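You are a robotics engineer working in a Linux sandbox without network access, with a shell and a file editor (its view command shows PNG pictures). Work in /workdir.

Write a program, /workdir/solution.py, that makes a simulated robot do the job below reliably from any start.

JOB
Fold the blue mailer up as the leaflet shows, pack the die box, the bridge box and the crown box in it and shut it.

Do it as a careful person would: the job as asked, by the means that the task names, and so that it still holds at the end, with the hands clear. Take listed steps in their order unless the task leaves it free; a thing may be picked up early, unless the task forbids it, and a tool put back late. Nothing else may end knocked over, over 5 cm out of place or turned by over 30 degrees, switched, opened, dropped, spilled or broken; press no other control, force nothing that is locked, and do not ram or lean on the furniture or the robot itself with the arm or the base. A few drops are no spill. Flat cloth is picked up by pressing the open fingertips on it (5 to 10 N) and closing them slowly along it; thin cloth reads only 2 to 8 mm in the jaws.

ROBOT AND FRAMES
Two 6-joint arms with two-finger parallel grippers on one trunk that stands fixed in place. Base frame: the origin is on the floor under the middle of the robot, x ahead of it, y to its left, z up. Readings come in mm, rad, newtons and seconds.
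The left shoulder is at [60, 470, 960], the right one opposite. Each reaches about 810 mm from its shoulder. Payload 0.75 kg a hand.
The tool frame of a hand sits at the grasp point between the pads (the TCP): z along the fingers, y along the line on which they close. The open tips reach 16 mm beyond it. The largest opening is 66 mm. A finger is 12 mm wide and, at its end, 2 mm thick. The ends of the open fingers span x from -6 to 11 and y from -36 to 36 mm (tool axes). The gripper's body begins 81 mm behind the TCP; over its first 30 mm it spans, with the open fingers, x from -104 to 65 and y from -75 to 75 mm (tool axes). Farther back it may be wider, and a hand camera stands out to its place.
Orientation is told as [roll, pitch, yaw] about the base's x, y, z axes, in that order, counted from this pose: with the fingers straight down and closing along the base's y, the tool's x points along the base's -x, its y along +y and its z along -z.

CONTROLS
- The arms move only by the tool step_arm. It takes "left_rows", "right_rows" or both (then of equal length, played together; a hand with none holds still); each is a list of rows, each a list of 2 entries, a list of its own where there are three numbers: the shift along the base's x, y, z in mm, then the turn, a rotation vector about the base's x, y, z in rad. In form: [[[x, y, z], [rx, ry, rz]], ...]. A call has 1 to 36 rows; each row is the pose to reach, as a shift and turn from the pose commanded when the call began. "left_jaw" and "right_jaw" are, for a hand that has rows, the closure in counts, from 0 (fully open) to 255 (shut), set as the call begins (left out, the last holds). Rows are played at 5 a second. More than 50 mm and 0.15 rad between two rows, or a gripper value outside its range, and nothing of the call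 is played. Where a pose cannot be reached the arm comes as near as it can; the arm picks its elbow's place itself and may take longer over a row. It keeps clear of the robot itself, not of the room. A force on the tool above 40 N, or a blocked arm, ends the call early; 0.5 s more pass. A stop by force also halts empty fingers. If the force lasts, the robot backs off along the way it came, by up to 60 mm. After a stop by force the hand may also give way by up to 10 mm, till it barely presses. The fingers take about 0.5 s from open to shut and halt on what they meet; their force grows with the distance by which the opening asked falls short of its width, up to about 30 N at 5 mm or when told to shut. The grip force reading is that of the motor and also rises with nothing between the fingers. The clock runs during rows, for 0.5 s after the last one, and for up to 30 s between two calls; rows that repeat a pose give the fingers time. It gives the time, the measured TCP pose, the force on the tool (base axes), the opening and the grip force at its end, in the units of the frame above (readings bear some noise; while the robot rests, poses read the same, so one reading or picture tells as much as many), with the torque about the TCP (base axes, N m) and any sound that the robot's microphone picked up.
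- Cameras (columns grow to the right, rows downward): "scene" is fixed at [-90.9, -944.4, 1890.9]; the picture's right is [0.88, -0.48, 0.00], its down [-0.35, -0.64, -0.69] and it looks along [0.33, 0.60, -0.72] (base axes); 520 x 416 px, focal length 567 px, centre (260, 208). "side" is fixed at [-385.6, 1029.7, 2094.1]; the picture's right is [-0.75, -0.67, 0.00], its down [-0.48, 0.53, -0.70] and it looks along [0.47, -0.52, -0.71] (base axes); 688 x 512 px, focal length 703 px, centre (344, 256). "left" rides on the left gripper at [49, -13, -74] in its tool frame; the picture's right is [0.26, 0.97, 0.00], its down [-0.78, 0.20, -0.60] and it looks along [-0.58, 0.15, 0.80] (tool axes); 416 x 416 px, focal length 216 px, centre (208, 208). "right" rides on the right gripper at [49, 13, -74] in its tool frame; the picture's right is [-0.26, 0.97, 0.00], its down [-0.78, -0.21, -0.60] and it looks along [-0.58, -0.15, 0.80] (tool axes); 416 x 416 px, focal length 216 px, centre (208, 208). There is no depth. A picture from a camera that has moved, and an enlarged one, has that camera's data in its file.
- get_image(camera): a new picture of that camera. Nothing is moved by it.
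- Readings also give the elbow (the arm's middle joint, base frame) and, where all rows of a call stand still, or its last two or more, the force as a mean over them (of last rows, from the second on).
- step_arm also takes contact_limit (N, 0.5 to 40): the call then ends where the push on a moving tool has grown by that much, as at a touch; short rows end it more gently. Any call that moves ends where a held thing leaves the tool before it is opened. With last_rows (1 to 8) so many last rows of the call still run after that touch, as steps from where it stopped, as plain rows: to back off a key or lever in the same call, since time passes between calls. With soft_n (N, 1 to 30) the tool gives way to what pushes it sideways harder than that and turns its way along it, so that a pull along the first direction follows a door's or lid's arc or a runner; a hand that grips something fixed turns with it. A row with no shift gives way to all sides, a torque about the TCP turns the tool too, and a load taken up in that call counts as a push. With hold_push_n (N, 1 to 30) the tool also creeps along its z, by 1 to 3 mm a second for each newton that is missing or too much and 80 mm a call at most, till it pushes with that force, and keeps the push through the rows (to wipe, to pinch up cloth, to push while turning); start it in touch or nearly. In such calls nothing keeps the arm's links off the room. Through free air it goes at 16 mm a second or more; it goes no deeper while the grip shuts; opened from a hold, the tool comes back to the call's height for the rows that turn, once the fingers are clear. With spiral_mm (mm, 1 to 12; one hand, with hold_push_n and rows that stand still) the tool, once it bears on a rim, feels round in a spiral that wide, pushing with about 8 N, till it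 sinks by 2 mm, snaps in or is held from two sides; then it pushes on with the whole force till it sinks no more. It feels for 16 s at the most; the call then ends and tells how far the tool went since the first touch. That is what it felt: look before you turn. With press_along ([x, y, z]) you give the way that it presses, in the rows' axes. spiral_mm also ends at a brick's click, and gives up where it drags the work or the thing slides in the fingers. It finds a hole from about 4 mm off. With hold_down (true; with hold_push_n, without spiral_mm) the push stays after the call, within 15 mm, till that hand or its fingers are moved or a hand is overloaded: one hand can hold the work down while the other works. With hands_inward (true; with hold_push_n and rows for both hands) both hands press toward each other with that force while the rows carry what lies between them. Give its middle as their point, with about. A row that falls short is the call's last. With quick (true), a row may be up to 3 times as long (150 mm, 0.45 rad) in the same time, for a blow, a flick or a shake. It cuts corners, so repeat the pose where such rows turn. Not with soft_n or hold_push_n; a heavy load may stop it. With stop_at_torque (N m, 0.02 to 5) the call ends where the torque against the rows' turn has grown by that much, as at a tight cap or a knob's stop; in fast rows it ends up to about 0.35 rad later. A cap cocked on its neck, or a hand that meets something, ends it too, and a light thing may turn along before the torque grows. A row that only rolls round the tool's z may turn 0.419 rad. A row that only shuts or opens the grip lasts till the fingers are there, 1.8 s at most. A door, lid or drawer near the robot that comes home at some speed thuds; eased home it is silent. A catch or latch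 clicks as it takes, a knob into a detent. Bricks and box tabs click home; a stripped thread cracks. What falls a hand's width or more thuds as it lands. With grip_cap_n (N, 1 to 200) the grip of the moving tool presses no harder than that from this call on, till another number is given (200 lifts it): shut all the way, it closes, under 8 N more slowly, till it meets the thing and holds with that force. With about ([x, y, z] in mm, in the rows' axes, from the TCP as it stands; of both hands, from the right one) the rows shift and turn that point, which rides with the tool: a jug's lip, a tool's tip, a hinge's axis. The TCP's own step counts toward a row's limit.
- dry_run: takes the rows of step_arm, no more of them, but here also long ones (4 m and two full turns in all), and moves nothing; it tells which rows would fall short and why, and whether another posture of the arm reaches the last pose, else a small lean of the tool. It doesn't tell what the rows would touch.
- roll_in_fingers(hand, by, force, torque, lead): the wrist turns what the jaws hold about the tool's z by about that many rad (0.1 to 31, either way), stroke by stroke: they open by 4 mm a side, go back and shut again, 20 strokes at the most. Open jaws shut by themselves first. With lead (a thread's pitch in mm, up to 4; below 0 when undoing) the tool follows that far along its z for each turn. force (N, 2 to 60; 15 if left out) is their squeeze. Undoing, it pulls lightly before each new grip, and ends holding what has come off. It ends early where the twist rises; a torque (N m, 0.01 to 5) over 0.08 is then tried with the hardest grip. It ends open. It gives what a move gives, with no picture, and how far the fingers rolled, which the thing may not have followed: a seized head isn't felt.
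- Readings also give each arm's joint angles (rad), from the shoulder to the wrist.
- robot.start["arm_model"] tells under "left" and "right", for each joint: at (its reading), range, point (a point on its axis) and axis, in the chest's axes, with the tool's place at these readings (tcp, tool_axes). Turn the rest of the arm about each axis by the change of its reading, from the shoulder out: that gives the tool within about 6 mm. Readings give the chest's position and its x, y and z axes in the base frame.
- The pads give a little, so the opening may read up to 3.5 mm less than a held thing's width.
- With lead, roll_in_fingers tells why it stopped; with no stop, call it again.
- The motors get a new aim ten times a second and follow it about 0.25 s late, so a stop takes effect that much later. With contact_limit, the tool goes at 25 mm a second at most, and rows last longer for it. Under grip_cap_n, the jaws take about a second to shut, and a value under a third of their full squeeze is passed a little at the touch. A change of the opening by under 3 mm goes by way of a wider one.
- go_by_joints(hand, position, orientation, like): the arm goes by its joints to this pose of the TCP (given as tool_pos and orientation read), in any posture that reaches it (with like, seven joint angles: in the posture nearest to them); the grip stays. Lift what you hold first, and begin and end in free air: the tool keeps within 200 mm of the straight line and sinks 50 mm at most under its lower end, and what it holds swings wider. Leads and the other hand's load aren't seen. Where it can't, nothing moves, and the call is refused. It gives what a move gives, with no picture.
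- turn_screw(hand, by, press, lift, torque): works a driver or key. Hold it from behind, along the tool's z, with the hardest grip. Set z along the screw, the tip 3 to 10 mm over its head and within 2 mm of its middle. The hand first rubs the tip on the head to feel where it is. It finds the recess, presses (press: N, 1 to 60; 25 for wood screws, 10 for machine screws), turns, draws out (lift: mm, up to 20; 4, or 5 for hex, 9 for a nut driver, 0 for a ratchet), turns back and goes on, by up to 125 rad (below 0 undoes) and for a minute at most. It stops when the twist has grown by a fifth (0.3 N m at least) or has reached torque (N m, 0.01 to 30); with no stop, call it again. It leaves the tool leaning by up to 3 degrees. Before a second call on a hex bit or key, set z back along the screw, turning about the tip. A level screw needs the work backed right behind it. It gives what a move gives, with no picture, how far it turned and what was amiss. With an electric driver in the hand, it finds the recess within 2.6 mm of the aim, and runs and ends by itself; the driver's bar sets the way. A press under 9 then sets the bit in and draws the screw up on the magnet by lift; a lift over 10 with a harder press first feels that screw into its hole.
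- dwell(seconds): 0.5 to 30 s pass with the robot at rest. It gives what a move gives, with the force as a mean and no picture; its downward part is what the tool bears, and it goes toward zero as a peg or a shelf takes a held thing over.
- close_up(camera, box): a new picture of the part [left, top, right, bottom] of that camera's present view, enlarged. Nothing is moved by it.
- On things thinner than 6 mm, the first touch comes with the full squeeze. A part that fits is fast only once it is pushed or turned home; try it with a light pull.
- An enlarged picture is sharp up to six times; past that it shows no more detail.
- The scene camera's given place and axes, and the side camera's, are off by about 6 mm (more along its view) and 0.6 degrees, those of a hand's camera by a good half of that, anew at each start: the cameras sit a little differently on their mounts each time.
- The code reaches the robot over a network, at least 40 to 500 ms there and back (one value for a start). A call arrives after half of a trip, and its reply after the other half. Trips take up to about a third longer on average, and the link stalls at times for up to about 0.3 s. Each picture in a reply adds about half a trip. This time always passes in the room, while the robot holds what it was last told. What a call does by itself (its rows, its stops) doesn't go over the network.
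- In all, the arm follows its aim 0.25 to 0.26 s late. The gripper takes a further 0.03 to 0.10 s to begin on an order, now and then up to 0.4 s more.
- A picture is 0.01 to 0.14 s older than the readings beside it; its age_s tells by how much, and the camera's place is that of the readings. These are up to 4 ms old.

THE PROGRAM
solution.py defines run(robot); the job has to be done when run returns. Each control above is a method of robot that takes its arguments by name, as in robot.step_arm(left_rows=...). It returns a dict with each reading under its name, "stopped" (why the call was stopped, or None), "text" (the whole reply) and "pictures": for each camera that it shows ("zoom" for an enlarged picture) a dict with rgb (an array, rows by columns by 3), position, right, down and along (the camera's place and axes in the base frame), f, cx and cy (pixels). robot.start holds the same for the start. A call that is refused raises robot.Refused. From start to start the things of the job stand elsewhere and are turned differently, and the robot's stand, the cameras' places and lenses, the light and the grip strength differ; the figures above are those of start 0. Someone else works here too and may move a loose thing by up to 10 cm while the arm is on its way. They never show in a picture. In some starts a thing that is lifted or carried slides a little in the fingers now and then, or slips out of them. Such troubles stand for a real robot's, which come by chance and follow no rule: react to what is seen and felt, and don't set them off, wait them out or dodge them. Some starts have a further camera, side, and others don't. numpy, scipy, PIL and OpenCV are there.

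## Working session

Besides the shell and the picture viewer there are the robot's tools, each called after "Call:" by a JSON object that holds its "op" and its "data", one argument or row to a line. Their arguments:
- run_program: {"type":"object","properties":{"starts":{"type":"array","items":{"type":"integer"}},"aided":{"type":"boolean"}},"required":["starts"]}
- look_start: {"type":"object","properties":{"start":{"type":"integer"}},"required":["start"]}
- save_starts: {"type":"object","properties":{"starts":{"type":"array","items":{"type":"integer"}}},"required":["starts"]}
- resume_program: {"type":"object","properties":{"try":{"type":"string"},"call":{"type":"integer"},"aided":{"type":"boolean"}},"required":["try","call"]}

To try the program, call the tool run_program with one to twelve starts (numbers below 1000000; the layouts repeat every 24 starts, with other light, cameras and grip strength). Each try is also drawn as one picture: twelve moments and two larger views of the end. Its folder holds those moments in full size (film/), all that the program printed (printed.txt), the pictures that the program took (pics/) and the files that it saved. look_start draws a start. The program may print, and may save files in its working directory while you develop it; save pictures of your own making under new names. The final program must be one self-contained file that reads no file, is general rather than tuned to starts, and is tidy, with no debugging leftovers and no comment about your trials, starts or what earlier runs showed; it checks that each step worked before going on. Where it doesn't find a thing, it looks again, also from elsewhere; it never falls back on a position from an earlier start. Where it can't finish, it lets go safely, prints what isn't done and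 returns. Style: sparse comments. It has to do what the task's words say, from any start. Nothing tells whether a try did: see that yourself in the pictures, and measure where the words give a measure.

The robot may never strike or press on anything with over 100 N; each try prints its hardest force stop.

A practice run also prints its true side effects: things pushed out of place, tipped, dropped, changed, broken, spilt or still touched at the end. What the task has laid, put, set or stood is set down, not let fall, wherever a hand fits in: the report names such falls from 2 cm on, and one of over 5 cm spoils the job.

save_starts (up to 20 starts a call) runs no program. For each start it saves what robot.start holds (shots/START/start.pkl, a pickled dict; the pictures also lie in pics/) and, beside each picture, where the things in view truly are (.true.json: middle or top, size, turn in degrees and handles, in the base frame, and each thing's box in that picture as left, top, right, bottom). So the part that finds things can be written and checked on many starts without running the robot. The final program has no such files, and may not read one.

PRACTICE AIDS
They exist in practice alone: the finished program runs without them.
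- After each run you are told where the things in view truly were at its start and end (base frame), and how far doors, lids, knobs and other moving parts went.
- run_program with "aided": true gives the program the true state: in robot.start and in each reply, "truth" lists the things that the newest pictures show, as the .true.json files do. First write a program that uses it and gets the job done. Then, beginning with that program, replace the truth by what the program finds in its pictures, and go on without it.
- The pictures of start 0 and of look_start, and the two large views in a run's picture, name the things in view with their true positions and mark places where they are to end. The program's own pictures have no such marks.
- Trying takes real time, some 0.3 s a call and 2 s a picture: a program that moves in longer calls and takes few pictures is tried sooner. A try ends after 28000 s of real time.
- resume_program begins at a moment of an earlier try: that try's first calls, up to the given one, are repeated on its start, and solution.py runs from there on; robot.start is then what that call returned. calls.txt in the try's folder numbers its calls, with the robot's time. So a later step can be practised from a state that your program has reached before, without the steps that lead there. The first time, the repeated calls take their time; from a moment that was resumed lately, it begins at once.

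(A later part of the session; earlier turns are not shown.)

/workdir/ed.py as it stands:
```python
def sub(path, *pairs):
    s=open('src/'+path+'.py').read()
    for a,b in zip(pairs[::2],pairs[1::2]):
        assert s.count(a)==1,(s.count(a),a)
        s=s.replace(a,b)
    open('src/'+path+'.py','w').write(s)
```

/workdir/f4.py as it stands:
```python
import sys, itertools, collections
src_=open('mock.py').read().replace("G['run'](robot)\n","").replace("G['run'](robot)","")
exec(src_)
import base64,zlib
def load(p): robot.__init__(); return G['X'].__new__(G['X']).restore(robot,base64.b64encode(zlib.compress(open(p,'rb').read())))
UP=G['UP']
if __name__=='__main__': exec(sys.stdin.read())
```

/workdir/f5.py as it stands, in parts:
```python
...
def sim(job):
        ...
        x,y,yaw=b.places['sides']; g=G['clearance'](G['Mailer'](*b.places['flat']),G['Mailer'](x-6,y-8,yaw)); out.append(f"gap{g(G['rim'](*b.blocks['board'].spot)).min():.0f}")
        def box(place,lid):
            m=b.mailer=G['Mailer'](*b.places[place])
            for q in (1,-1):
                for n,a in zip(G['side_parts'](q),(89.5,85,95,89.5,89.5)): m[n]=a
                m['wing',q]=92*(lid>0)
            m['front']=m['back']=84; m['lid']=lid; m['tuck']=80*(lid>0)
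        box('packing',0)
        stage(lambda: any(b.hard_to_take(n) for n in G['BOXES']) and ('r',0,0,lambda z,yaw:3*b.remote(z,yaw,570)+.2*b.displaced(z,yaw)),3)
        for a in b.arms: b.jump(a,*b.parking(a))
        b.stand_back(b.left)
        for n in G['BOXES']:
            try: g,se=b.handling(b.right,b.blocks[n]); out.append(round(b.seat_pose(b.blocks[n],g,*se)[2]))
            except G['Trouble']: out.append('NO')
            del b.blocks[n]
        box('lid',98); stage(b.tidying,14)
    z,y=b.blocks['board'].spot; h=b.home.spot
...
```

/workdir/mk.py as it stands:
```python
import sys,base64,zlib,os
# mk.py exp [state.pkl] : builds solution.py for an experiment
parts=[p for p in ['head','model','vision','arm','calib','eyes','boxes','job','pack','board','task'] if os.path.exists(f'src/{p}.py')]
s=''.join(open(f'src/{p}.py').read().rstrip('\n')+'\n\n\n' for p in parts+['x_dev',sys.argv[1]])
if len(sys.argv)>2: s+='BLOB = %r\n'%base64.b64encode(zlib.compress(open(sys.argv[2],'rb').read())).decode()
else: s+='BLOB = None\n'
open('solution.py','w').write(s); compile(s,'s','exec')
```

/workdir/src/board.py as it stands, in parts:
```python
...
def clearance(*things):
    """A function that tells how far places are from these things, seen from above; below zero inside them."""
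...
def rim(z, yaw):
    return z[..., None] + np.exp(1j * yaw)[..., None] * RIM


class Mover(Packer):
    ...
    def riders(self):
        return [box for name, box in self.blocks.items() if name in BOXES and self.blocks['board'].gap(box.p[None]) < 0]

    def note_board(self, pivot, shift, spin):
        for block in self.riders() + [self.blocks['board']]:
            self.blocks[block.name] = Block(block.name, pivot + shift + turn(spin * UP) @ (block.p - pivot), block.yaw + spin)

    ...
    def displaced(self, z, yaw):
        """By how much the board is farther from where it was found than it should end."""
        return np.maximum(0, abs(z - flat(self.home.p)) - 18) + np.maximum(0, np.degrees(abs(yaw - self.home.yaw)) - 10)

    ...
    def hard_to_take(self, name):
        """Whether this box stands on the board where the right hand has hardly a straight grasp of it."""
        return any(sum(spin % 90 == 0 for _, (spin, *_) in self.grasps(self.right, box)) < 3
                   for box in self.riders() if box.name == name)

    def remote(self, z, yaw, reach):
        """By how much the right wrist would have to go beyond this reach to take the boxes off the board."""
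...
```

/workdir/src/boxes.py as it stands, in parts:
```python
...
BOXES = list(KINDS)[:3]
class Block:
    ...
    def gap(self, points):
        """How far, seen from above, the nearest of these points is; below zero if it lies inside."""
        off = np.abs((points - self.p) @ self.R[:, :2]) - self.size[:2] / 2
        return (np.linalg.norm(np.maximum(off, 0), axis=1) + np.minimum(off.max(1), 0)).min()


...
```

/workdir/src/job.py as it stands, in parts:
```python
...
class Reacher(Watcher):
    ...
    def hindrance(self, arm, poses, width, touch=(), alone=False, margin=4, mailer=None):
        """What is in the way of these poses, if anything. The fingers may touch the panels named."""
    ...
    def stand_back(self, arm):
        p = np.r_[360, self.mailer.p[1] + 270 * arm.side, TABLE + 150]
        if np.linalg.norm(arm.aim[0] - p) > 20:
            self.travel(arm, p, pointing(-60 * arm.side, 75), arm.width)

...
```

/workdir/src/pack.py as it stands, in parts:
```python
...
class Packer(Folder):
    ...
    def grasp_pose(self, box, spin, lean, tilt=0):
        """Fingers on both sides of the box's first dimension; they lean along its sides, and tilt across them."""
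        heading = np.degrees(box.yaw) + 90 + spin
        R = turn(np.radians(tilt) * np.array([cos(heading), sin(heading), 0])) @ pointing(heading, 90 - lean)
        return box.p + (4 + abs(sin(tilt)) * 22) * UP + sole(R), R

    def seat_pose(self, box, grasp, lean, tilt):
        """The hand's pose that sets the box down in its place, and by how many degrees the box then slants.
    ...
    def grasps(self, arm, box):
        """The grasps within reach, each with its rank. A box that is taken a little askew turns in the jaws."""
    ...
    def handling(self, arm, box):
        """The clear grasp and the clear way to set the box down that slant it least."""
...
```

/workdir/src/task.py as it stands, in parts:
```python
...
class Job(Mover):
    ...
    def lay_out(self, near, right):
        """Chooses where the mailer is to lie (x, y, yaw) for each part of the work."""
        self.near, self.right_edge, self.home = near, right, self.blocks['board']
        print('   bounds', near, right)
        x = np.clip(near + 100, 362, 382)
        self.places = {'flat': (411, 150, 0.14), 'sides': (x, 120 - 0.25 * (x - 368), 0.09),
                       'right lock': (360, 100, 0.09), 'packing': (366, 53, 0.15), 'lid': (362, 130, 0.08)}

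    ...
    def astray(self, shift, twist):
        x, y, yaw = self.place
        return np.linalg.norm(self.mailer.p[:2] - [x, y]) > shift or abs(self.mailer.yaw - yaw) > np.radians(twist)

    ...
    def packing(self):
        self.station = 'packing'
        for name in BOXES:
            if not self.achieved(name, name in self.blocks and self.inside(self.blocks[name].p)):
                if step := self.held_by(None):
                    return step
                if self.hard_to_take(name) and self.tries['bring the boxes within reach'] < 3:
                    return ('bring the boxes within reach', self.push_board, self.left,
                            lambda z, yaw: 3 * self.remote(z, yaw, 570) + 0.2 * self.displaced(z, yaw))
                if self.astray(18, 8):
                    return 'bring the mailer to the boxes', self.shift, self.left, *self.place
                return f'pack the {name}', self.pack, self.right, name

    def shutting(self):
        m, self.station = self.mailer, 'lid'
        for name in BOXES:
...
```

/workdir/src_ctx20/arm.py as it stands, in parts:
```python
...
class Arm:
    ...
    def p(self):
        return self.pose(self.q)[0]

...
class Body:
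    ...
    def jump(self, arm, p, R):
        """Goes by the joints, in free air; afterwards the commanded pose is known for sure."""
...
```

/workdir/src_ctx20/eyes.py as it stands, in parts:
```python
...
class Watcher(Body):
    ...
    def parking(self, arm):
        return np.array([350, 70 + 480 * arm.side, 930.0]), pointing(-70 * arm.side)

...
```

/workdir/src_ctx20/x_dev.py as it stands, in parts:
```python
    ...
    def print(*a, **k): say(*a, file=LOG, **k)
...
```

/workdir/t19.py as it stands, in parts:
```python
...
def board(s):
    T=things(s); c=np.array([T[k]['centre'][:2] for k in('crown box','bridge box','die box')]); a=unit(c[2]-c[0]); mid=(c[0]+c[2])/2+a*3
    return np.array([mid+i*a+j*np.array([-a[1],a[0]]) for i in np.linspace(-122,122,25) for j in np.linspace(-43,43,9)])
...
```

```bash
cd /workdir && python - <<'EOF'
from ed import sub
sub('task', "self.tries[name] == 6", "self.tries[name] == 8")
EOF
python mk.py e49 && time python f5.py "[(s,k) for s in range(24) for k in range(6 if s in (0,3,15,19,21) else 1)]"
```

```text
0 2:(541,-114,124) gap16 0:(541,-114,124) 14 9 3 2:(476,-45,116) off 17 2
0 3:(551,-118,133) gap16 0:(551,-118,133) 12 9 3 1:(461,-43,112) off 4 -2
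0 3:(548,-117,121) gap20 0:(548,-117,121) 12 9 3 2:(469,-25,124) off 28 10
0 4:(538,-115,129) gap12 0:(538,-115,129) 12 9 3 1:(472,-51,118) off 17 4
0 5:(546,-114,129) gap14 0:(546,-114,129) 12 9 3 1:(477,-53,122) off 14 8
0 2:(551,-105,129) gap10 0:(551,-105,129) 13 11 5 2:(474,-40,118) off 21 4
1 1:(529,-146,165) gap14 0:(529,-146,165) 13 8 3 0:(529,-146,165) off 26 8
2 1:(450,-231,59) gap24 0:(450,-231,59) 12 8 3 0:(450,-231,59) off 28 3
3 3:(565,-110,115) gap13 0:(565,-110,115) 13 11 3 3:(525,-58,81) off 6 9
3 4:(563,-105,119) gap13 1:(542,-79,130) 13 11 3 2:(522,-63,84) off 10 12
3 4:(568,-103,126) gap22 0:(568,-103,126) 14 14 3 2:(535,-61,93) off 13 21
3 3:(564,-99,121) gap13 1:(536,-73,124) 13 11 3 3:(529,-44,84) off 12 12
3 3:(583,-119,119) gap32 1:(526,-75,131) 14 8 3 3:(528,-52,81) off 3 9
3 4:(584,-122,110) gap17 0:(584,-122,110) 14 9 3 3:(525,-80,89) off 23 17
4 0:(470,-169,121) gap36 0:(470,-169,121) 20 8 3 0:(470,-169,121) off 0 0
5 0:(558,-163,124) gap64 0:(558,-163,124) 12 8 3 0:(558,-163,124) off 0 0
6 2:(566,-173,60) gap10 0:(566,-173,60) 12 8 3 1:(604,-103,52) off 4 18
7 1:(511,-156,107) gap21 0:(511,-156,107) 12 8 3 2:(499,-93,93) off 17 12
8 0:(508,-273,117) gap144 0:(508,-273,117) 12 8 3 0:(508,-273,117) off 0 0
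9 0:(447,-188,116) gap43 0:(447,-188,116) 17 8 3 0:(447,-188,116) off 0 0
10 0:(562,-207,106) gap94 0:(562,-207,106) 12 8 3 0:(562,-207,106) off 0 0
11 0:(526,-209,97) gap74 0:(526,-209,97) 12 8 3 0:(526,-209,97) off 0 0
12 0:(542,-194,76) gap22 0:(542,-194,76) 12 8 3 0:(542,-194,76) off 0 0
13 1:(576,-140,9) gap20 0:(576,-140,9) 12 11 3 0:(576,-140,9) off 31 -5
14 1:(467,-171,93) gap16 0:(467,-171,93) 12 8 3 0:(467,-171,93) off 29 12
15 1:(359,-175,92) gap20 0:(359,-175,92) 12 8 3 4:(344,-164,86) off 26 7
15 1:(361,-171,91) gap16 0:(361,-171,91) 12 8 3 5:(343,-122,86) off 23 7
15 1:(363,-168,83) gap8 0:(363,-168,83) 12 8 3 0:(363,-168,83) off 31 4
15 1:(352,-179,75) gap16 0:(352,-179,75) 12 8 3 2:(377,-142,65) off 18 -14
15 1:(358,-169,92) gap14 0:(358,-169,92) 12 8 3 2:(348,-151,98) off 21 19
15 1:(358,-176,96) gap20 0:(358,-176,96) 12 8 3 8:(340,-148,92) off 20 13
16 0:(569,-177,84) gap33 0:(569,-177,84) 12 8 3 0:(569,-177,84) off 0 0
17 3:(517,-183,88) gap22 0:(517,-183,88) 12 8 3 0:(517,-183,88) off 20 -2
18 0:(425,-193,84) gap25 0:(425,-193,84) 12 8 3 0:(425,-193,84) off 0 0
19 3:(528,-111,130) gap16 0:(528,-111,130) 12 8 3 4:(421,-48,72) off 25 15
19 5:(511,-120,121) gap16 0:(511,-120,121) 12 8 3 4:(444,-54,70) off 10 13
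19 3:(524,-108,120) gap13 0:(524,-108,120) 12 8 3 4:(445,-43,72) off 15 15
19 3:(529,-127,117) gap27 0:(529,-127,117) 12 8 3 5:(448,-49,61) off 8 4
19 3:(528,-108,126) gap14 0:(528,-108,126) 14 8 3 3:(456,-59,65) off 18 8
19 5:(506,-116,121) gap13 0:(506,-116,121) 12 8 3 3:(431,-41,74) off 15 17
20 1:(429,-168,108) gap20 0:(429,-168,108) 14 8 3 1:(424,-152,108) off 16 -3
21 2:(594,-121,139) gap50 1:(516,-76,157) 13 29 NO 3:(508,-10,179) off 15 -3
21 3:(562,-95,122) gap21 0:(562,-95,122) 12 14 9 3:(534,-38,173) off 15 -9
21 3:(548,-105,122) gap22 0:(548,-105,122) 20 11 8 3:(521,-35,175) off 16 -7
21 3:(553,-86,128) gap14 0:(553,-86,128) 12 14 9 2:(538,-33,172) off 15 -10
21 4:(556,-89,129) gap16 0:(556,-89,129) 12 14 9 2:(524,-10,160) off 8 -22
21 3:(561,-102,123) gap29 0:(561,-102,123) 14 14 9 3:(521,-36,168) off 23 -14
22 0:(499,-186,86) gap27 0:(499,-186,86) 12 8 3 0:(499,-186,86) off 0 0
23 1:(403,-185,83) gap20 0:(403,-185,83) 12 8 3 0:(403,-185,83) off 23 3
real	0m56.187s
user	1m38.691s
sys	0m10.465s
```

```bash
cd /workdir && cat > /tmp/d.py <<'EOF'
L_=pickle.load(open('layouts.pkl','rb')); l=L_[21]
b=load('runs/105_start0/state_cal.pkl')
b.blocks={k:G['Block'](k,(*c,740 if k=='board' else 745),np.radians(y)) for k,(c,y) in l['blocks'].items()}
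b.lay_out(*l['bounds'][::2])
m=b.mailer=G['Mailer'](*b.places['packing'])
for q in (1,-1):
    for n,a in zip(G['side_parts'](q),(89.5,85,95,89.5,89.5)): m[n]=a
m['front']=m['back']=84
for x,y,a in ((594,-121,139),(516,-76,157)):
    B=b.blocks['board']; d=(np.radians(a)-B.yaw+np.pi/2)%np.pi-np.pi/2; b.note_board(B.p,np.array([x,y,740])-B.p,d); B=b.blocks['board']
    print(G['clearance'](m)(G['rim'](*B.spot)).min(), b.remote(*B.spot,570))
    for n in G['BOXES']:
        x=b.blocks[n]; print(n,x.p.round(),round(np.degrees(x.yaw)),b.hard_to_take(n),[g[1][:3] for g in b.grasps(b.right,x)][:8])
EOF
python f4.py < /tmp/d.py | cut -c1-300; grep -n "def grasps" -A26 src/pack.py;  grep -n "def handling" -A26 src/pack.py
```

```text
   bounds 242.0 -170.0
94.76899 24.01642015301843
die box [ 542. -183.  745.] -214 False [(0, -36, 0), (0, -32, 0), (0, -28, 0), (0, -24, 0), (0, -20, 0), (0, -16, 0), (0, -12, 0), (0, -8, 0)]
bridge box [ 597. -118.  745.] -221 False [(0, -36, 0), (0, -32, 0), (0, -28, 0), (0, -24, 0), (0, -20, 0), (0, -16, 0), (0, -12, 4), (12, -36, 0)]
crown box [648. -57. 745.] 133 True [(180, 40, -4), (168, 40, 4)]
17.1876 0.0
die box [ 485. -151.  745.] -196 False [(0, -36, 0), (0, -32, 0), (0, -28, 0), (0, -24, 0), (0, -20, 0), (0, -16, 0), (0, -12, 0), (0, -8, 0)]
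bridge box [518. -72. 745.] -203 False [(0, -36, 0), (0, -32, 0), (0, -28, 0), (0, -24, 0), (0, -20, 0), (0, -16, 0), (0, -12, 0), (0, -8, 0)]
crown box [548.   2. 745.] 151 False [(0, -36, 0), (0, -32, 0), (0, -28, 0), (0, -24, 4), (12, -36, 0), (12, -32, 0), (12, -28, 4), (12, -24, 8)]
67:    def grasps(self, arm, box):
68-        """The grasps within reach, each with its rank. A box that is taken a little askew turns in the jaws."""
69-        spins = (0, 90, 180, 270) if box.size[0] == box.size[1] else (0, 180)
70-        for spin, skew, lean in itertools.product(spins, (0, 12, -12), range(-36, 41, 4)):
71-            for tilt in (0, 4, -4, 8, -8):
72-                p, R = self.grasp_pose(box, spin + skew, lean, tilt)
73-                if arm.room([(p, R), (p - 50 * R[:, 2], R), (p + 30 * UP, R)]) > 0.02:
74-                    yield 1.5 * abs(tilt) + 0.15 * abs(lean) + abs(skew) + arm.swing(R), (spin + skew, lean, tilt)
75-                    break
76-
77-    def handling(self, arm, box):
78-        """The clear grasp and the clear way to set the box down that slant it least."""
79-        @functools.cache
80-        def can_take(grasp):
81-            return not self.hindrance(arm, [self.grasp_pose(box, *grasp)], OPEN, [box.name, 'board'], margin=2)
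82-
83-        def can_set(grasp, seat, margin):
84-            p, R, _ = self.seat_pose(box, grasp, *seat)
85-            return not self.hindrance(arm, [(p + k * UP, R) for k in (0, 35, 75)], box.size[0] + 7, BOXES, margin=margin)
86-
87-        grasps = list(self.grasps(arm, box))
88-        for margin in 3.5, 1.5:
89-            seats = [seat for seat in itertools.product(range(0, 33, 4), (3, 8, 12, 15)) if can_set((0, -seat[0]), seat, margin)]
90-            pairs = [(rank + self.seat_pose(box, grasp, *seat)[2], grasp, seat) for rank, grasp in grasps for seat in seats]
91-            for _, grasp, seat in sorted(pairs):
92-                if can_take(grasp) and can_set(grasp, seat, margin - 1):
93-                    return grasp, seat
77:    def handling(self, arm, box):
78-        """The clear grasp and the clear way to set the box down that slant it least."""
79-        @functools.cache
80-        def can_take(grasp):
81-            return not self.hindrance(arm, [self.grasp_pose(box, *grasp)], OPEN, [box.name, 'board'], margin=2)
82-
83-        def can_set(grasp, seat, margin):
84-            p, R, _ = self.seat_pose(box, grasp, *seat)
85-            return not self.hindrance(arm, [(p + k * UP, R) for k in (0, 35, 75)], box.size[0] + 7, BOXES, margin=margin)
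86-
87-        grasps = list(self.grasps(arm, box))
88-        for margin in 3.5, 1.5:
89-            seats = [seat for seat in itertools.product(range(0, 33, 4), (3, 8, 12, 15)) if can_set((0, -seat[0]), seat, margin)]
90-            pairs = [(rank + self.seat_pose(box, grasp, *seat)[2], grasp, seat) for rank, grasp in grasps for seat in seats]
91-            for _, grasp, seat in sorted(pairs):
92-                if can_take(grasp) and can_set(grasp, seat, margin - 1):
93-                    return grasp, seat
94-        raise NoWay(f'the {box.name} is out of reach')
95-
96-    def pick(self, arm, name):
97-        box, seen = self.blocks[name], True
98-        for _ in range(5):
99-            grasp, seat = self.handling(arm, box)
100-            p, R = self.grasp_pose(box, *grasp)
101-            self.travel(arm, p - 50 * R[:, 2], R, OPEN, 50)
102-            self.settle(arm, within=2)
103-            aimed, searched, seen = box, not seen, self.notice(name, [self.hand_view(arm)], box.p, 130)
```

```bash
cd /workdir && python - <<'EOF'
from ed import sub
sub('board', '''    def remote(self, z, yaw, reach):
        """By how much the right wrist would have to go beyond this reach to take the boxes off the board."""
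''', '''    def remote(self, z, yaw, lean):
        """How far the boxes on the board are beyond the reach of the right wrist, which may stand beside them by lean."""
''', '''abs(away.imag) - 125))
            total = total + np.maximum(0, wrist - reach)''', '''abs(away.imag) - lean))
            total = total + np.maximum(0, wrist - 585)''')
sub('task', 'self.remote(z, yaw, 585)', 'self.remote(z, yaw, 125)', 'self.remote(z, yaw, 570)', 'self.remote(z, yaw, 70)')
EOF
sed -i 's/b.remote(z,yaw,570)/b.remote(z,yaw,70)/' f5.py f6.py
python mk.py e49 && time python f5.py "[(s,k) for s in (3,21) for k in range(8)]" && python mockall.py 0 3 19 2>&1 | tail -8
```

```text
3 3:(565,-110,115) gap13 0:(565,-110,115) 13 11 3 3:(525,-58,81) off 6 9
3 4:(563,-105,119) gap13 1:(536,-68,128) 14 11 3 2:(529,-79,84) off 17 12
3 4:(568,-103,126) gap22 0:(568,-103,126) 14 14 3 2:(535,-61,93) off 13 21
3 3:(564,-99,121) gap13 1:(536,-71,139) 14 9 3 3:(527,-37,85) off 18 13
3 3:(583,-119,119) gap32 1:(533,-71,145) 14 33 3 4:(523,-62,79) off 8 7
3 4:(584,-122,110) gap17 0:(584,-122,110) 14 9 3 3:(525,-80,89) off 23 17
3 3:(567,-100,121) gap16 1:(533,-59,141) 14 41 3 4:(522,-67,83) off 11 11
3 3:(557,-110,118) gap8 0:(557,-110,118) 13 11 5 2:(536,-74,91) off 20 19
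21 2:(594,-121,139) gap50 1:(523,-93,159) 13 18 8 5:(521,-37,178) off 27 -4
21 3:(562,-95,122) gap21 0:(562,-95,122) 12 14 9 3:(534,-38,173) off 15 -9
21 3:(548,-105,122) gap22 0:(548,-105,122) 20 11 8 3:(521,-35,175) off 16 -7
21 3:(553,-86,128) gap14 0:(553,-86,128) 12 14 9 2:(538,-33,172) off 15 -10
21 4:(556,-89,129) gap16 0:(556,-89,129) 12 14 9 2:(524,-10,160) off 8 -22
21 3:(561,-102,123) gap29 0:(561,-102,123) 14 14 9 3:(521,-36,168) off 23 -14
21 3:(571,-87,135) gap17 1:(522,-59,159) 14 25 NO 2:(534,-41,179) off 23 -3
21 3:(561,-95,129) gap25 0:(561,-95,129) 14 14 9 2:(530,-34,178) off 12 -4
0 ok 963 {'push the board aside': 2, 'press the left side home': 3, 'press the right side home': 3, 'push the board back': 1} {'fold the right back ear': ['hands 20 apart']}
3 ok 1037 {'push the board aside': 3, 'press the left side home': 3, 'press the right side home': 3, 'push the board back': 3} {'fold the right back ear': ['hands 20 apart'], 'pack the crown box': ["right body near ('wing',"]}
19 ok 1054 {'push the board aside': 3, 'press the left side home': 3, 'press the right side home': 3, 'push the board back': 3} {'prop the front wall on its r': ['hands 22 apart']}
real	0m24.202s
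user	0m42.903s
sys	0m4.273s
```

```bash
cd /workdir && python - <<'EOF'
from ed import sub
sub('task', '''                    return ('bring the boxes within reach', self.push_board, self.left,
                            lambda z, yaw: 3 * self.remote(z, yaw, 70) + 0.2 * self.displaced(z, yaw))
''', '''                    return 'bring the boxes within reach', self.push_board, self.left, fault
''', '''        self.station = 'packing'
''', '''        self.station, gap = 'packing', clearance(self.mailer)

        def fault(z, yaw):
            return 2 * self.remote(z, yaw, 70) + np.maximum(0, 55 - gap(rim(z, yaw)).min(-1)) + 0.05 * self.displaced(z, yaw)

''')
EOF
sed -i "s/lambda z,yaw:3\*b.remote(z,yaw,70)+.2\*b.displaced(z,yaw)/lambda z,yaw,g=G['clearance'](b.mailer):2*b.remote(z,yaw,70)+np.maximum(0,55-g(G['rim'](z,yaw)).min(-1))+.05*b.displaced(z,yaw)/" f5.py f6.py
python mk.py e49 && time python f5.py "[(s,k) for s in (3,21) for k in range(10)]"
```

```text
3 3:(565,-110,115) gap13 0:(565,-110,115) 13 11 3 3:(525,-58,81) off 6 9
3 4:(563,-105,119) gap13 1:(534,-73,148) 14 33 3 3:(531,-57,82) off 6 10
3 4:(568,-103,126) gap22 0:(568,-103,126) 14 14 3 2:(535,-61,93) off 13 21
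3 3:(564,-99,121) gap13 1:(538,-74,143) 14 11 3 3:(519,-52,84) off 6 12
3 3:(583,-119,119) gap32 1:(533,-71,145) 14 33 3 4:(523,-62,79) off 8 7
3 4:(584,-122,110) gap17 0:(584,-122,110) 14 9 3 3:(525,-80,89) off 23 17
3 3:(567,-100,121) gap16 1:(535,-62,146) 14 41 3 3:(524,-40,84) off 17 12
3 3:(557,-110,118) gap8 0:(557,-110,118) 13 11 5 2:(536,-74,91) off 20 19
3 3:(562,-104,119) gap12 1:(534,-73,140) 13 29 3 3:(541,-71,80) off 17 8
3 3:(579,-96,125) gap24 2:(519,-126,143) 12 8 3 5:(517,-49,84) off 9 12
21 2:(594,-121,139) gap50 1:(547,-100,164) 13 11 8 3:(508,-37,4) off 31 2
21 3:(562,-95,122) gap21 0:(562,-95,122) 12 14 9 3:(534,-38,173) off 15 -9
21 3:(548,-105,122) gap22 0:(548,-105,122) 20 11 8 3:(521,-35,175) off 16 -7
21 3:(553,-86,128) gap14 0:(553,-86,128) 12 14 9 2:(538,-33,172) off 15 -10
21 4:(556,-89,129) gap16 0:(556,-89,129) 12 14 9 2:(524,-10,160) off 8 -22
21 3:(561,-102,123) gap29 0:(561,-102,123) 14 14 9 3:(521,-36,168) off 23 -14
21 3:(571,-87,135) gap17 1:(538,-73,143) 14 33 9 2:(528,-36,172) off 19 -10
21 3:(561,-95,129) gap25 0:(561,-95,129) 14 14 9 2:(530,-34,178) off 12 -4
21 3:(563,-96,121) gap22 0:(563,-96,121) 12 14 9 3:(534,-33,173) off 10 -9
21 3:(563,-88,133) gap16 1:(537,-65,142) 12 14 9 2:(512,3,173) off 31 -9
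real	0m30.825s
user	0m54.984s
sys	0m5.252s
```

```bash
cd /workdir && cat > /tmp/d.py <<'EOF'
L_=pickle.load(open('layouts.pkl','rb')); l=L_[3]
b=load('runs/105_start0/state_cal.pkl')
b.blocks={k:G['Block'](k,(*c,740 if k=='board' else 745),np.radians(y)) for k,(c,y) in l['blocks'].items()}
b.lay_out(*l['bounds'][::2])
m=b.mailer=G['Mailer'](*b.places['packing'])
for q in (1,-1):
    for n,a in zip(G['side_parts'](q),(89.5,85,95,89.5,89.5)): m[n]=a
m['front']=m['back']=84
for a in b.arms: b.jump(a,*b.parking(a))
b.stand_back(b.left)
del b.blocks['die box']
for x,y,a in ((534,-73,148),(535,-62,146)):
    B=b.blocks['board']; d=(np.radians(a)-B.yaw)%np.pi; d=d-np.pi*(d>2.5); b.note_board(B.p,np.array([x,y,740])-B.p,d); B=b.blocks['board']
    x=b.blocks['bridge box']; print(x.p,np.degrees(x.yaw))
    for r,g in b.grasps(b.right,x):
        if g[0]%90==0: print(g,b.hindrance(b.right,[b.grasp_pose(x,*g)],G['OPEN'],[x.name,'board'],margin=2),end='; ')
    g,se=b.handling(b.right,x); print('\n',g,se,b.seat_pose(x,g,*se)[2])
EOF
python f4.py < /tmp/d.py | cut -c1-1300; sed -n 30,66p src/pack.py
```

```text
   bounds 290.0 -166.0
[531.9 -76.4 745. ] -31.999999999999993
(0, 4, -8) the card; (0, 8, 0) the card; (0, 12, 0) the card; (0, 16, 0) the card; (0, 20, 0) the card; (0, 24, 0) the card; (0, 28, 0) the card; (0, 32, 0) the card; (0, 36, 0) None; (0, 40, 0) None; (180, -36, 0) None; (180, -32, 0) the card; (180, -28, 0) the card; (180, -24, 0) the card; (180, -20, 0) the card; (180, -16, 0) the card; (180, -12, 0) the card; (180, -8, 0) the card; (180, -4, 4) the card; 
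 (180, -36, 0) (4, 8) 32.88152678083866
[532.8 -65.3 745. ] -34.0
(0, 8, -4) the card; (0, 12, 0) the card; (0, 16, 0) the card; (0, 20, 0) the card; (0, 24, 0) the card; (0, 28, 0) the card; (0, 32, 0) the card; (0, 36, 0) the card; (0, 40, 0) None; (180, -36, 0) the card; (180, -32, 0) the card; (180, -28, 0) the card; (180, -24, 0) the card; (180, -20, 0) the card; (180, -16, 0) the card; (180, -12, 0) the card; (180, -8, 0) the card; 
 (0, 40, 0) (0, 8) 40.66000445989642
            self.spotted(self.blocks[name])
            return self.blocks[name]

    def sights(self, centre):
        """Pictures of a part of the table: from the fixed cameras, then from the right hand, from place after place."""
        yield [self.fixed_view(name, centre, 260) for name in self.trusted]
        arm = self.right
        for turned, (x, y) in itertools.product((0, 45), ((0, 0), (100, 0), (-100, 0), (0, 110), (0, -110))):
            target = centre + [x, y, 0]
            pose = self.viewpoint(arm, pointing(bearing(target - arm.shoulder) + turned, 80), target, 300, PAST_FINGERS)
            if not self.hindrance(arm, [pose], OPEN, margin=20):
                self.travel(arm, *pose, OPEN)
                yield [self.hand_view(arm)]

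    def find(self, name, near, radius=330):
        for views in self.sights(near):
            if self.notice(name, views, near, radius):
                return self.blocks[name]
        raise Trouble(f'the {name} was not found')

    def grasp_pose(self, box, spin, lean, tilt=0):
        """Fingers on both sides of the box's first dimension; they lean along its sides, and tilt across them."""
        heading = np.degrees(box.yaw) + 90 + spin
        R = turn(np.radians(tilt) * np.array([cos(heading), sin(heading), 0])) @ pointing(heading, 90 - lean)
        return box.p + (4 + abs(sin(tilt)) * 22) * UP + sole(R), R

    def seat_pose(self, box, grasp, lean, tilt):
        """The hand's pose that sets the box down in its place, and by how many degrees the box then slants.

        The hand leans away from the lid, and tilts away from the nearer side."""
        m, (u, v) = self.mailer, SEATS[box.name]
        R = turn(np.radians(tilt) * np.sign(v) * m.R[:, 0]) @ pointing(np.degrees(m.yaw) + 180, 90 + lean)
        p0, R0 = self.grasp_pose(box, *grasp[:2])
        axes = R @ R0.T @ box.R
        foot = m.at(u, v, CARD / 2) + np.abs(axes[2, :2]) @ box.size[:2] / 2 * UP
        return foot + R @ R0.T @ (p0 - box.p), R, np.degrees(np.arccos(min(1, axes[2, 2])))
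```

```bash
cd /workdir && sed -i 's/np.maximum(0, 55 - gap/np.maximum(0, 85 - gap/' src/task.py && sed -i 's/0,55-g/0,85-g/' f5.py f6.py
python mk.py e49 && time python f5.py "[(s,k) for s in (3,21) for k in range(12)]"; cp -r src src_ctx22
```

```text
3 3:(565,-110,115) gap13 0:(565,-110,115) 13 11 3 3:(525,-58,81) off 6 9
3 4:(563,-105,119) gap13 1:(534,-73,148) 14 33 3 3:(531,-57,82) off 6 10
3 4:(568,-103,126) gap22 0:(568,-103,126) 14 14 3 2:(535,-61,93) off 13 21
3 3:(564,-99,121) gap13 1:(538,-74,143) 14 11 3 3:(519,-52,84) off 6 12
3 3:(583,-119,119) gap32 1:(533,-71,145) 14 33 3 4:(523,-62,79) off 8 7
3 4:(584,-122,110) gap17 0:(584,-122,110) 14 9 3 3:(525,-80,89) off 23 17
3 3:(567,-100,121) gap16 1:(535,-62,146) 14 41 3 3:(524,-40,84) off 17 12
3 3:(557,-110,118) gap8 0:(557,-110,118) 13 11 5 2:(536,-74,91) off 20 19
3 3:(562,-104,119) gap12 1:(534,-73,140) 13 29 3 3:(541,-71,80) off 17 8
3 3:(579,-96,125) gap24 2:(519,-126,143) 12 8 3 5:(517,-49,84) off 9 12
3 4:(568,-104,119) gap14 1:(545,-70,145) 14 9 3 3:(532,-40,76) off 21 4
3 3:(566,-104,124) gap20 0:(566,-104,124) 14 11 3 3:(531,-69,81) off 13 9
21 2:(594,-121,139) gap50 1:(547,-100,164) 13 11 8 3:(508,-37,4) off 31 2
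21 3:(562,-95,122) gap21 0:(562,-95,122) 12 14 9 3:(534,-38,173) off 15 -9
21 3:(548,-105,122) gap22 0:(548,-105,122) 20 11 8 3:(521,-35,175) off 16 -7
21 3:(553,-86,128) gap14 0:(553,-86,128) 12 14 9 2:(538,-33,172) off 15 -10
21 4:(556,-89,129) gap16 0:(556,-89,129) 12 14 9 2:(524,-10,160) off 8 -22
21 3:(561,-102,123) gap29 0:(561,-102,123) 14 14 9 3:(521,-36,168) off 23 -14
21 3:(571,-87,135) gap17 1:(538,-73,143) 14 33 9 2:(528,-36,172) off 19 -10
21 3:(561,-95,129) gap25 0:(561,-95,129) 14 14 9 2:(530,-34,178) off 12 -4
21 3:(563,-96,121) gap22 0:(563,-96,121) 12 14 9 3:(534,-33,173) off 10 -9
21 3:(563,-88,133) gap16 1:(537,-65,142) 12 14 9 2:(512,3,173) off 31 -9
21 3:(557,-96,121) gap19 0:(557,-96,121) 27 14 9 3:(526,-32,171) off 14 -11
21 4:(590,-117,124) gap56 1:(542,-74,156) 14 11 9 2:(540,-39,0) off 20 -2
real	0m37.585s
user	1m6.107s
sys	0m6.834s
```

```bash
cd /workdir && python - <<'EOF'
from ed import sub
sub('board', '''        """Whether this box stands on the board where the right hand has hardly a straight grasp of it."""
        return any(sum(spin % 90 == 0 for _, (spin, *_) in self.grasps(self.right, box)) < 3
                   for box in self.riders() if box.name == name)
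''', '''        """Whether this box stands on the board where the right hand has hardly a good grasp of it."""
        if (box := self.blocks.get(name)) not in self.riders():
            return False
        try:
            grasp, seat = self.handling(self.right, box)
        except NoWay:
            return True
        straight = sum(spin % 90 == 0 for _, (spin, *_) in self.grasps(self.right, box))
        return straight < 3 or self.seat_pose(box, grasp, *seat)[2] > 28
''')
sub('task', '''                if self.hard_to_take(name) and self.tries['bring the boxes within reach'] < 3:
                    return 'bring the boxes within reach', self.push_board, self.left, fault
                if self.astray(18, 8):
                    return 'bring the mailer to the boxes', self.shift, self.left, *self.place
''', '''                if self.astray(18, 8):
                    return 'bring the mailer to the boxes', self.shift, self.left, *self.place
                self.stand_back(self.left)
                if self.hard_to_take(name) and self.tries['bring the boxes within reach'] < 3:
                    return 'bring the boxes within reach', self.push_board, self.left, fault
''')
EOF
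grep -n "def stand_back" -A12 src/*.py | grep -v ctx; grep -n "def pack" -A32 src/pack.py; python mk.py e49 && time python f5.py "[(s,k) for s in (3,21) for k in range(10)]"
```

```text
src/job.py:114:    def stand_back(self, arm):
src/job.py-115-        p = np.r_[360, self.mailer.p[1] + 270 * arm.side, TABLE + 150]
src/job.py-116-        if np.linalg.norm(arm.aim[0] - p) > 20:
src/job.py-117-            self.travel(arm, p, pointing(-60 * arm.side, 75), arm.width)
src/job.py-118-
src/job.py-119-    def ease_off(self, arm):
src/job.py-120-        """Lifts a hand that only pressed the card down, and takes it out of the other one's way."""
src/job.py-121-        if arm is not self.holder and arm.force.any():
src/job.py-122-            with contextlib.suppress(NoWay):
src/job.py-123-                self.stand_back(arm)
src/job.py-124-
src/job.py-125-    def overlook(self, arm, turned=0):
src/job.py-126-        """Takes the open hand to where its camera has the whole mailer before it."""
--
140:    def pack(self, arm, name):
141-        """Puts a box into the mailer, or back where it stood, and looks where it has got to."""
142-        if name not in self.blocks:
143-            self.find(name, self.mailer.at(0, -150, 0))
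144-        self.stand_back(self.other(arm))
145-        box, grasp, seat = self.pick(arm, name)
146-        moved = None
147-        try:
148-            self.stow(arm, box, grasp, seat)
149-        except Trouble as trouble:
150-            print(f'the {name} was not packed: {trouble}')
151-            moved = {}
152-            if arm.width > box.size[0] - 6 and arm.p[2] > TABLE + 35:
153-                self.travel(arm, *self.grasp_pose(box, *grasp), arm.width, 45)
154-        finally:
155-            arm.load = None
156-        self.grip(arm, box.size[0] + 7)
157-        p, R = arm.aim
158-        self.move({arm: [(p + 6 * UP, R), self.over(arm, p, R, 88)]}, speed=70)
159-        self.grip(arm, OPEN)
160-        if not self.notice(name, [self.hand_view(arm)], p, 70):
161-            self.find(name, p)
162-        return moved
3 3:(565,-110,115) gap13 0:(565,-110,115) 13 11 3 3:(525,-58,81) off 6 9
3 4:(563,-105,119) gap13 2:(505,-114,150) 12 11 3 5:(544,-65,87) off 12 15
3 4:(568,-103,126) gap22 0:(568,-103,126) 14 14 3 2:(535,-61,93) off 13 21
3 3:(564,-99,121) gap13 1:(538,-74,143) 14 11 3 3:(519,-52,84) off 6 12
3 3:(583,-119,119) gap32 2:(514,-113,143) 12 14 3 4:(516,-46,78) off 14 6
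3 4:(584,-122,110) gap17 0:(584,-122,110) 14 9 3 3:(525,-80,89) off 23 17
3 3:(567,-100,121) gap16 2:(503,-110,156) 14 11 3 5:(522,-53,79) off 7 7
3 3:(557,-110,118) gap8 0:(557,-110,118) 13 11 5 2:(536,-74,91) off 20 19
3 3:(562,-104,119) gap12 2:(508,-112,141) 12 14 3 4:(543,-49,78) off 19 6
3 3:(579,-96,125) gap24 2:(519,-126,143) 12 8 3 5:(517,-49,84) off 9 12
21 2:(594,-121,139) gap50 1:(547,-100,164) 13 11 8 3:(508,-37,4) off 31 2
21 3:(562,-95,122) gap21 0:(562,-95,122) 12 14 9 3:(534,-38,173) off 15 -9
21 3:(548,-105,122) gap22 0:(548,-105,122) 20 11 8 3:(521,-35,175) off 16 -7
21 3:(553,-86,128) gap14 0:(553,-86,128) 12 14 9 2:(538,-33,172) off 15 -10
21 4:(556,-89,129) gap16 0:(556,-89,129) 12 14 9 2:(524,-10,160) off 8 -22
21 3:(561,-102,123) gap29 0:(561,-102,123) 14 14 9 3:(521,-36,168) off 23 -14
21 3:(571,-87,135) gap17 2:(507,-124,147) 13 11 3 3:(538,-20,172) off 8 -10
21 3:(561,-95,129) gap25 0:(561,-95,129) 14 14 9 2:(530,-34,178) off 12 -4
21 3:(563,-96,121) gap22 0:(563,-96,121) 12 14 9 3:(534,-33,173) off 10 -9
21 3:(563,-88,133) gap16 1:(537,-65,142) 12 14 9 2:(512,3,173) off 31 -9
real	0m39.069s
user	1m9.403s
sys	0m5.467s
```

```bash
cd /workdir && python - <<'EOF'
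from ed import sub
sub('task', '''                self.stand_back(self.left)
''', '')
sub('pack', "[box.name, 'board'], margin=2)", "[box.name, 'board'], True, 2)", "box.size[0] + 7, BOXES, margin=margin)", "box.size[0] + 7, BOXES, True, margin)")
EOF
python mk.py e49 && python mockall.py 3 6 21 2>&1 | tail -8; rm -rf src_ctx22; cp -r src src_ctx22; cat src/e49.py
```

```text
3 ok 1037 {'push the board aside': 3, 'press the left side home': 3, 'press the right side home': 3, 'push the board back': 3} {'fold the right back ear': ['hands 20 apart'], 'pack the crown box': ["right body near ('wing',"]}
6 ok 979 {'push the board aside': 2, 'press the left side home': 3, 'press the right side home': 3, 'push the board back': 1} {'fold the right back ear': ["right body near ('wing',"]}
21 ok 1031 {'push the board aside': 3, 'press the left side home': 3, 'press the right side home': 3, 'push the board back': 3} {'prop the front wall on its r': ['hands 22 apart']}
class X(Dev, Job): pass
def run(robot):
    import traceback, time
    b = X(robot) if BLOB is None else X.__new__(X).restore(robot, BLOB)
    try:
        if BLOB is None: b.prepare()
        b.work(); say('DONE', b.calls, round(time.process_time()), {k: n for k, n in b.tries.items() if n > 1})
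    except Exception as e:
        print(traceback.format_exc()); say('FAILED', b.calls, repr(e), {k: n for k, n in b.tries.items() if n > 1})
    b.finish()
```

Call:
{"op": "run_program", "data": {
  "starts": [75,77,84,91,73,76,79,80,81,82,93,78],
  "aided": true
}}

```text
start 75: the program ran to its end; ended at 1328 s after 939 calls; force stops 0; side effects: case crown on the floor; case board was pushed out of place; picture: runs/119_start75/film.png
truly, at the start (base frame, mm): blue mailer middle [399.0, 325.0, 741.0], turned -66.0 degrees; die box middle [606.0, -81.0, 755.0], turned -102.0 degrees; blue mailer inside top [403.0, 327.0, 743.0], turned -66.0 degrees; bridge box middle [525.0, -55.0, 754.0], turned -108.0 degrees; crown box middle [449.0, -31.0, 754.0], turned -114.0 degrees; dispatch board middle [530.0, -57.0, 742.0], turned -108.0 degrees; blue mailer front wall middle [318.0, 290.0, 741.0], turned to 0.0 degrees (shut 90.0, open 0.0); blue mailer right front ear middle [363.0, 189.0, 741.0], turned to -0.0 degrees (shut 90.0, open 0.0); blue mailer right inner wall middle [476.0, 149.0, 741.0], turned to 0.0 degrees (shut 90.0, open 0.0); blue mailer left front ear middle [275.0, 391.0, 741.0], turned to -0.0 degrees (shut 90.0, open 0.0); blue mailer right wall top middle [462.0, 181.0, 741.0], turned to 0.0 degrees (shut 90.0, open 0.0); blue mailer left outer wall middle [351.0, 436.0, 741.0], turned to -0.0 degrees (shut 90.0, open 0.0); blue mailer right outer wall middle [448.0, 214.0, 741.0], turned to -0.0 degrees (shut 90.0, open 0.0); blue mailer back wall middle [481.0, 361.0, 741.0], turned to -0.0 degrees (shut 90.0, open 0.0); blue mailer left wall top middle [336.0, 469.0, 741.0], turned to 0.0 degrees (shut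 90.0, open 0.0); blue mailer left back ear middle [435.0, 461.0, 741.0], turned to 0.0 degrees (shut 90.0, open 0.0)
truly, at the end (base frame, mm): blue mailer middle [365.0, 53.0, 741.0], turned -81.0 degrees; die box middle [388.0, 66.0, 753.0], turned -81.0 degrees; blue mailer inside top [369.0, 53.0, 743.0], turned -81.0 degrees; bridge box middle [341.0, 18.0, 752.0], turned -81.0 degrees; crown box middle [531.0, -191.0, 9.0], turned 112.0 degrees; folded teal shirt middle [529.0, 743.0, 769.0], turned -89.0 degrees; folded teal shirt middle [536.0, 746.0, 749.0], turned -91.0 degrees; blue mailer right lid wing middle [448.0, -37.0, 861.0], turned to 1.1 degrees (shut 90.0, open 0.0); blue mailer right wall top middle [378.0, -32.0, 807.0], turned to 86.6 degrees (shut 90.0, open 0.0); blue mailer left lid wing middle [418.0, 163.0, 861.0], turned to 0.3 degrees (shut 90.0, open 0.0); blue mailer right front ear middle [345.0, -37.0, 774.0], turned to 89.5 degrees (shut 90.0, open 0.0); blue mailer right outer wall middle [379.0, -35.0, 774.0], turned to 89.5 degrees (shut 90.0, open 0.0); blue mailer right inner wall middle [378.0, -28.0, 775.0], turned to 92.7 degrees (shut 90.0, open 0.0); blue mailer right back ear middle [413.0, -26.0, 775.0], turned to 89.4 degrees (shut 90.0, open 0.0); blue mailer left wall top middle [352.0, 137.0, 807.0], turned to 86.9 degrees (shut 90.0, open 0.0); dispatch board middle [530.0, -61.0, 742.0], turned -35.0 degrees
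truly, parts that move: blue mailer front wall turns from 90 (shut) to 0 (open) degrees: 0 at the start, 0 to 88.7 on the way, 85.7 at the end; blue mailer right front ear turns from 90 (shut) to 0 (open) degrees: -0 at the start, -134.6 to 161.3 on the way, 89.5 at the end; blue mailer right inner wall turns from 90 (shut) to 0 (open) degrees: 0 at the start, 0 to 109.1 on the way, 92.7 at the end; blue mailer left front ear turns from 90 (shut) to 0 (open) degrees: -0 at the start, -1.2 to 156.3 on the way, 89.5 at the end; blue mailer right wall top turns from 90 (shut) to 0 (open) degrees: 0 at the start, -0.7 to 90.7 on the way, 86.6 at the end; blue mailer left outer wall turns from 90 (shut) to 0 (open) degrees: -0 at the start, -0.2 to 90.9 on the way, 89.5 at the end; blue mailer right outer wall turns from 90 (shut) to 0 (open) degrees: -0 at the start, -1.7 to 90.9 on the way, 89.5 at the end; blue mailer back wall turns from 90 (shut) to 0 (open) degrees: -0 at the start, -0.2 to 89.8 on the way, 83.8 at the end
FAILED 937 Trouble('could not pack the crown box') {'push the board aside': 3, 'bring the blank into place': 2, 'raise the left inner wall': 2, 'raise the front wall': 2, 'let go of the mailer': 2, 'bring the boxes within reach': 2, 'pack the crown box': 9}

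start 77: the program ran to its end; ended at 1032 s after 695 calls; force stops 0; side effects: none; picture: runs/119_start77/film.png
truly, at the start (base frame, mm): blue mailer middle [389.0, 149.0, 741.0], turned -81.0 degrees; die box middle [626.0, -119.0, 755.0], turned -50.0 degrees; blue mailer inside top [393.0, 149.0, 743.0], turned -81.0 degrees; bridge box middle [556.0, -167.0, 754.0], turned -56.0 degrees; crown box middle [490.0, -212.0, 754.0], turned -62.0 degrees; blue mailer right inner wall middle [417.0, -41.0, 741.0], turned to 0.0 degrees (shut 90.0, open 0.0); blue mailer right wall top middle [412.0, -6.0, 741.0], turned to 0.0 degrees (shut 90.0, open 0.0); dispatch board middle [560.0, -164.0, 742.0], turned -56.0 degrees; blue mailer right outer wall middle [407.0, 29.0, 741.0], turned to -0.0 degrees (shut 90.0, open 0.0); blue mailer right front ear middle [318.0, 27.0, 741.0], turned to -0.0 degrees (shut 90.0, open 0.0); blue mailer front wall middle [301.0, 136.0, 741.0], turned to 0.0 degrees (shut 90.0, open 0.0); blue mailer right back ear middle [492.0, 53.0, 741.0], turned to 0.0 degrees (shut 90.0, open 0.0); blue mailer left front ear middle [286.0, 245.0, 741.0], turned to -0.0 degrees (shut 90.0, open 0.0); blue mailer back wall middle [477.0, 162.0, 741.0], turned to -0.0 degrees (shut 90.0, open 0.0); blue mailer left outer wall middle [371.0, 269.0, 741.0], turned to -0.0 degrees (shut 90.0, open 0.0); blue mailer left wall top middle [366.0, 304.0, 741.0], turned to 0.0 degrees (shut 90.0, open 0.0)
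truly, at the end (base frame, mm): blue mailer middle [359.0, 129.0, 741.0], turned -84.0 degrees; die box middle [376.0, 166.0, 753.0], turned -84.0 degrees; blue mailer inside top [363.0, 129.0, 743.0], turned -84.0 degrees; bridge box middle [332.0, 94.0, 752.0], turned 95.0 degrees; crown box middle [388.0, 103.0, 752.0], turned 3.0 degrees; folded teal shirt middle [529.0, 643.0, 769.0], turned -89.0 degrees; folded teal shirt middle [536.0, 646.0, 749.0], turned -91.0 degrees; blue mailer left wall top middle [350.0, 214.0, 807.0], turned to 86.0 degrees (shut 90.0, open 0.0); blue mailer left outer wall middle [350.0, 217.0, 774.0], turned to 89.5 degrees (shut 90.0, open 0.0); blue mailer left back ear middle [385.0, 217.0, 775.0], turned to 89.4 degrees (shut 90.0, open 0.0); dispatch board middle [560.0, -164.0, 742.0], turned -56.0 degrees; blue mailer left inner wall middle [351.0, 210.0, 775.0], turned to 93.3 degrees (shut 90.0, open 0.0); blue mailer left front ear middle [316.0, 210.0, 775.0], turned to 89.4 degrees (shut 90.0, open 0.0); blue mailer left lid wing middle [360.0, 206.0, 780.0], turned to 91.1 degrees (shut 90.0, open 0.0); blue mailer lid middle [367.0, 130.0, 804.0], turned to 98.4 degrees (shut 90.0, open 0.0)
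truly, parts that move: blue mailer right inner wall turns from 90 (shut) to 0 (open) degrees: 0 at the start, -0.1 to 109.6 on the way, 90.4 at the end; blue mailer right wall top turns from 90 (shut) to 0 (open) degrees: 0 at the start, -0.9 to 90.3 on the way, 88.9 at the end; blue mailer right outer wall turns from 90 (shut) to 0 (open) degrees: -0 at the start, -2.1 to 91.3 on the way, 89.5 at the end; blue mailer right front ear turns from 90 (shut) to 0 (open) degrees: -0 at the start, -134.7 to 158.8 on the way, 89.4 at the end; blue mailer front wall turns from 90 (shut) to 0 (open) degrees: 0 at the start, 0 to 89 on the way, 84 at the end; blue mailer right back ear turns from 90 (shut) to 0 (open) degrees: 0 at the start, -1 to 171.5 on the way, 89.4 at the end; blue mailer left front ear turns from 90 (shut) to 0 (open) degrees: -0 at the start, -1 to 158.1 on the way, 89.4 at the end; blue mailer back wall turns from 90 (shut) to 0 (open) degrees: -0 at the start, -0.2 to 89.3 on the way, 84 at the end
DONE 692 59 {'bring the blank into place': 2, 'raise the left inner wall': 2, 'raise the front wall': 2, 'let go of the mailer': 4, 'steady the mailer from the left': 2, 'lock the right side': 2}

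start 84: the program ran to its end; ended at 1052 s after 719 calls; force stops 1, the hardest at 40 N; side effects: none; picture: runs/119_start84/film.png
truly, at the start (base frame, mm): blue mailer middle [376.0, 167.0, 741.0], turned -129.0 degrees; die box middle [616.0, -218.0, 755.0], turned -98.0 degrees; blue mailer inside top [380.0, 165.0, 743.0], turned -129.0 degrees; bridge box middle [534.0, -197.0, 754.0], turned -104.0 degrees; crown box middle [456.0, -178.0, 754.0], turned -110.0 degrees; blue mailer right outer wall middle [300.0, 73.0, 741.0], turned to -0.0 degrees (shut 90.0, open 0.0); blue mailer right wall top middle [278.0, 45.0, 741.0], turned to -0.0 degrees (shut 90.0, open 0.0); blue mailer right front ear middle [239.0, 137.0, 741.0], turned to -0.0 degrees (shut 90.0, open 0.0); blue mailer right back ear middle [375.0, 26.0, 741.0], turned to 0.0 degrees (shut 90.0, open 0.0); blue mailer front wall middle [308.0, 223.0, 741.0], turned to 0.0 degrees (shut 90.0, open 0.0); blue mailer back wall middle [446.0, 111.0, 741.0], turned to -0.0 degrees (shut 90.0, open 0.0); blue mailer right inner wall middle [255.0, 18.0, 741.0], turned to 0.0 degrees (shut 90.0, open 0.0); blue mailer right lid wing middle [450.0, -23.0, 741.0], turned to 0.0 degrees (shut 90.0, open 0.0); blue mailer left outer wall middle [453.0, 261.0, 741.0], turned to -0.0 degrees (shut 90.0, open 0.0); blue mailer lid middle [514.0, 56.0, 741.0], turned to -0.0 degrees (shut 90.0, open 0.0); blue mailer left front ear middle [378.0, 308.0, 741.0], turned to -0.0 degrees (shut 90.0, open 0.0)
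truly, at the end (base frame, mm): blue mailer middle [355.0, 123.0, 741.0], turned -83.0 degrees; die box middle [369.0, 159.0, 753.0], turned -83.0 degrees; blue mailer inside top [359.0, 123.0, 743.0], turned -83.0 degrees; bridge box middle [336.0, 89.0, 752.0], turned -85.0 degrees; crown box middle [383.0, 97.0, 752.0], turned -83.0 degrees; folded teal shirt middle [479.0, 643.0, 769.0], turned -89.0 degrees; folded teal shirt middle [486.0, 646.0, 749.0], turned -91.0 degrees; dispatch board middle [539.0, -198.0, 742.0], turned -104.0 degrees; blue mailer left wall top middle [345.0, 207.0, 807.0], turned to 85.8 degrees (shut 90.0, open 0.0); blue mailer left outer wall middle [344.0, 211.0, 774.0], turned to 89.5 degrees (shut 90.0, open 0.0); blue mailer left back ear middle [379.0, 211.0, 775.0], turned to 89.4 degrees (shut 90.0, open 0.0); blue mailer left inner wall middle [345.0, 203.0, 775.0], turned to 93.5 degrees (shut 90.0, open 0.0); blue mailer left lid wing middle [355.0, 200.0, 780.0], turned to 91.3 degrees (shut 90.0, open 0.0); blue mailer left front ear middle [310.0, 203.0, 775.0], turned to 89.4 degrees (shut 90.0, open 0.0); blue mailer lid middle [363.0, 124.0, 804.0], turned to 98.4 degrees (shut 90.0, open 0.0)
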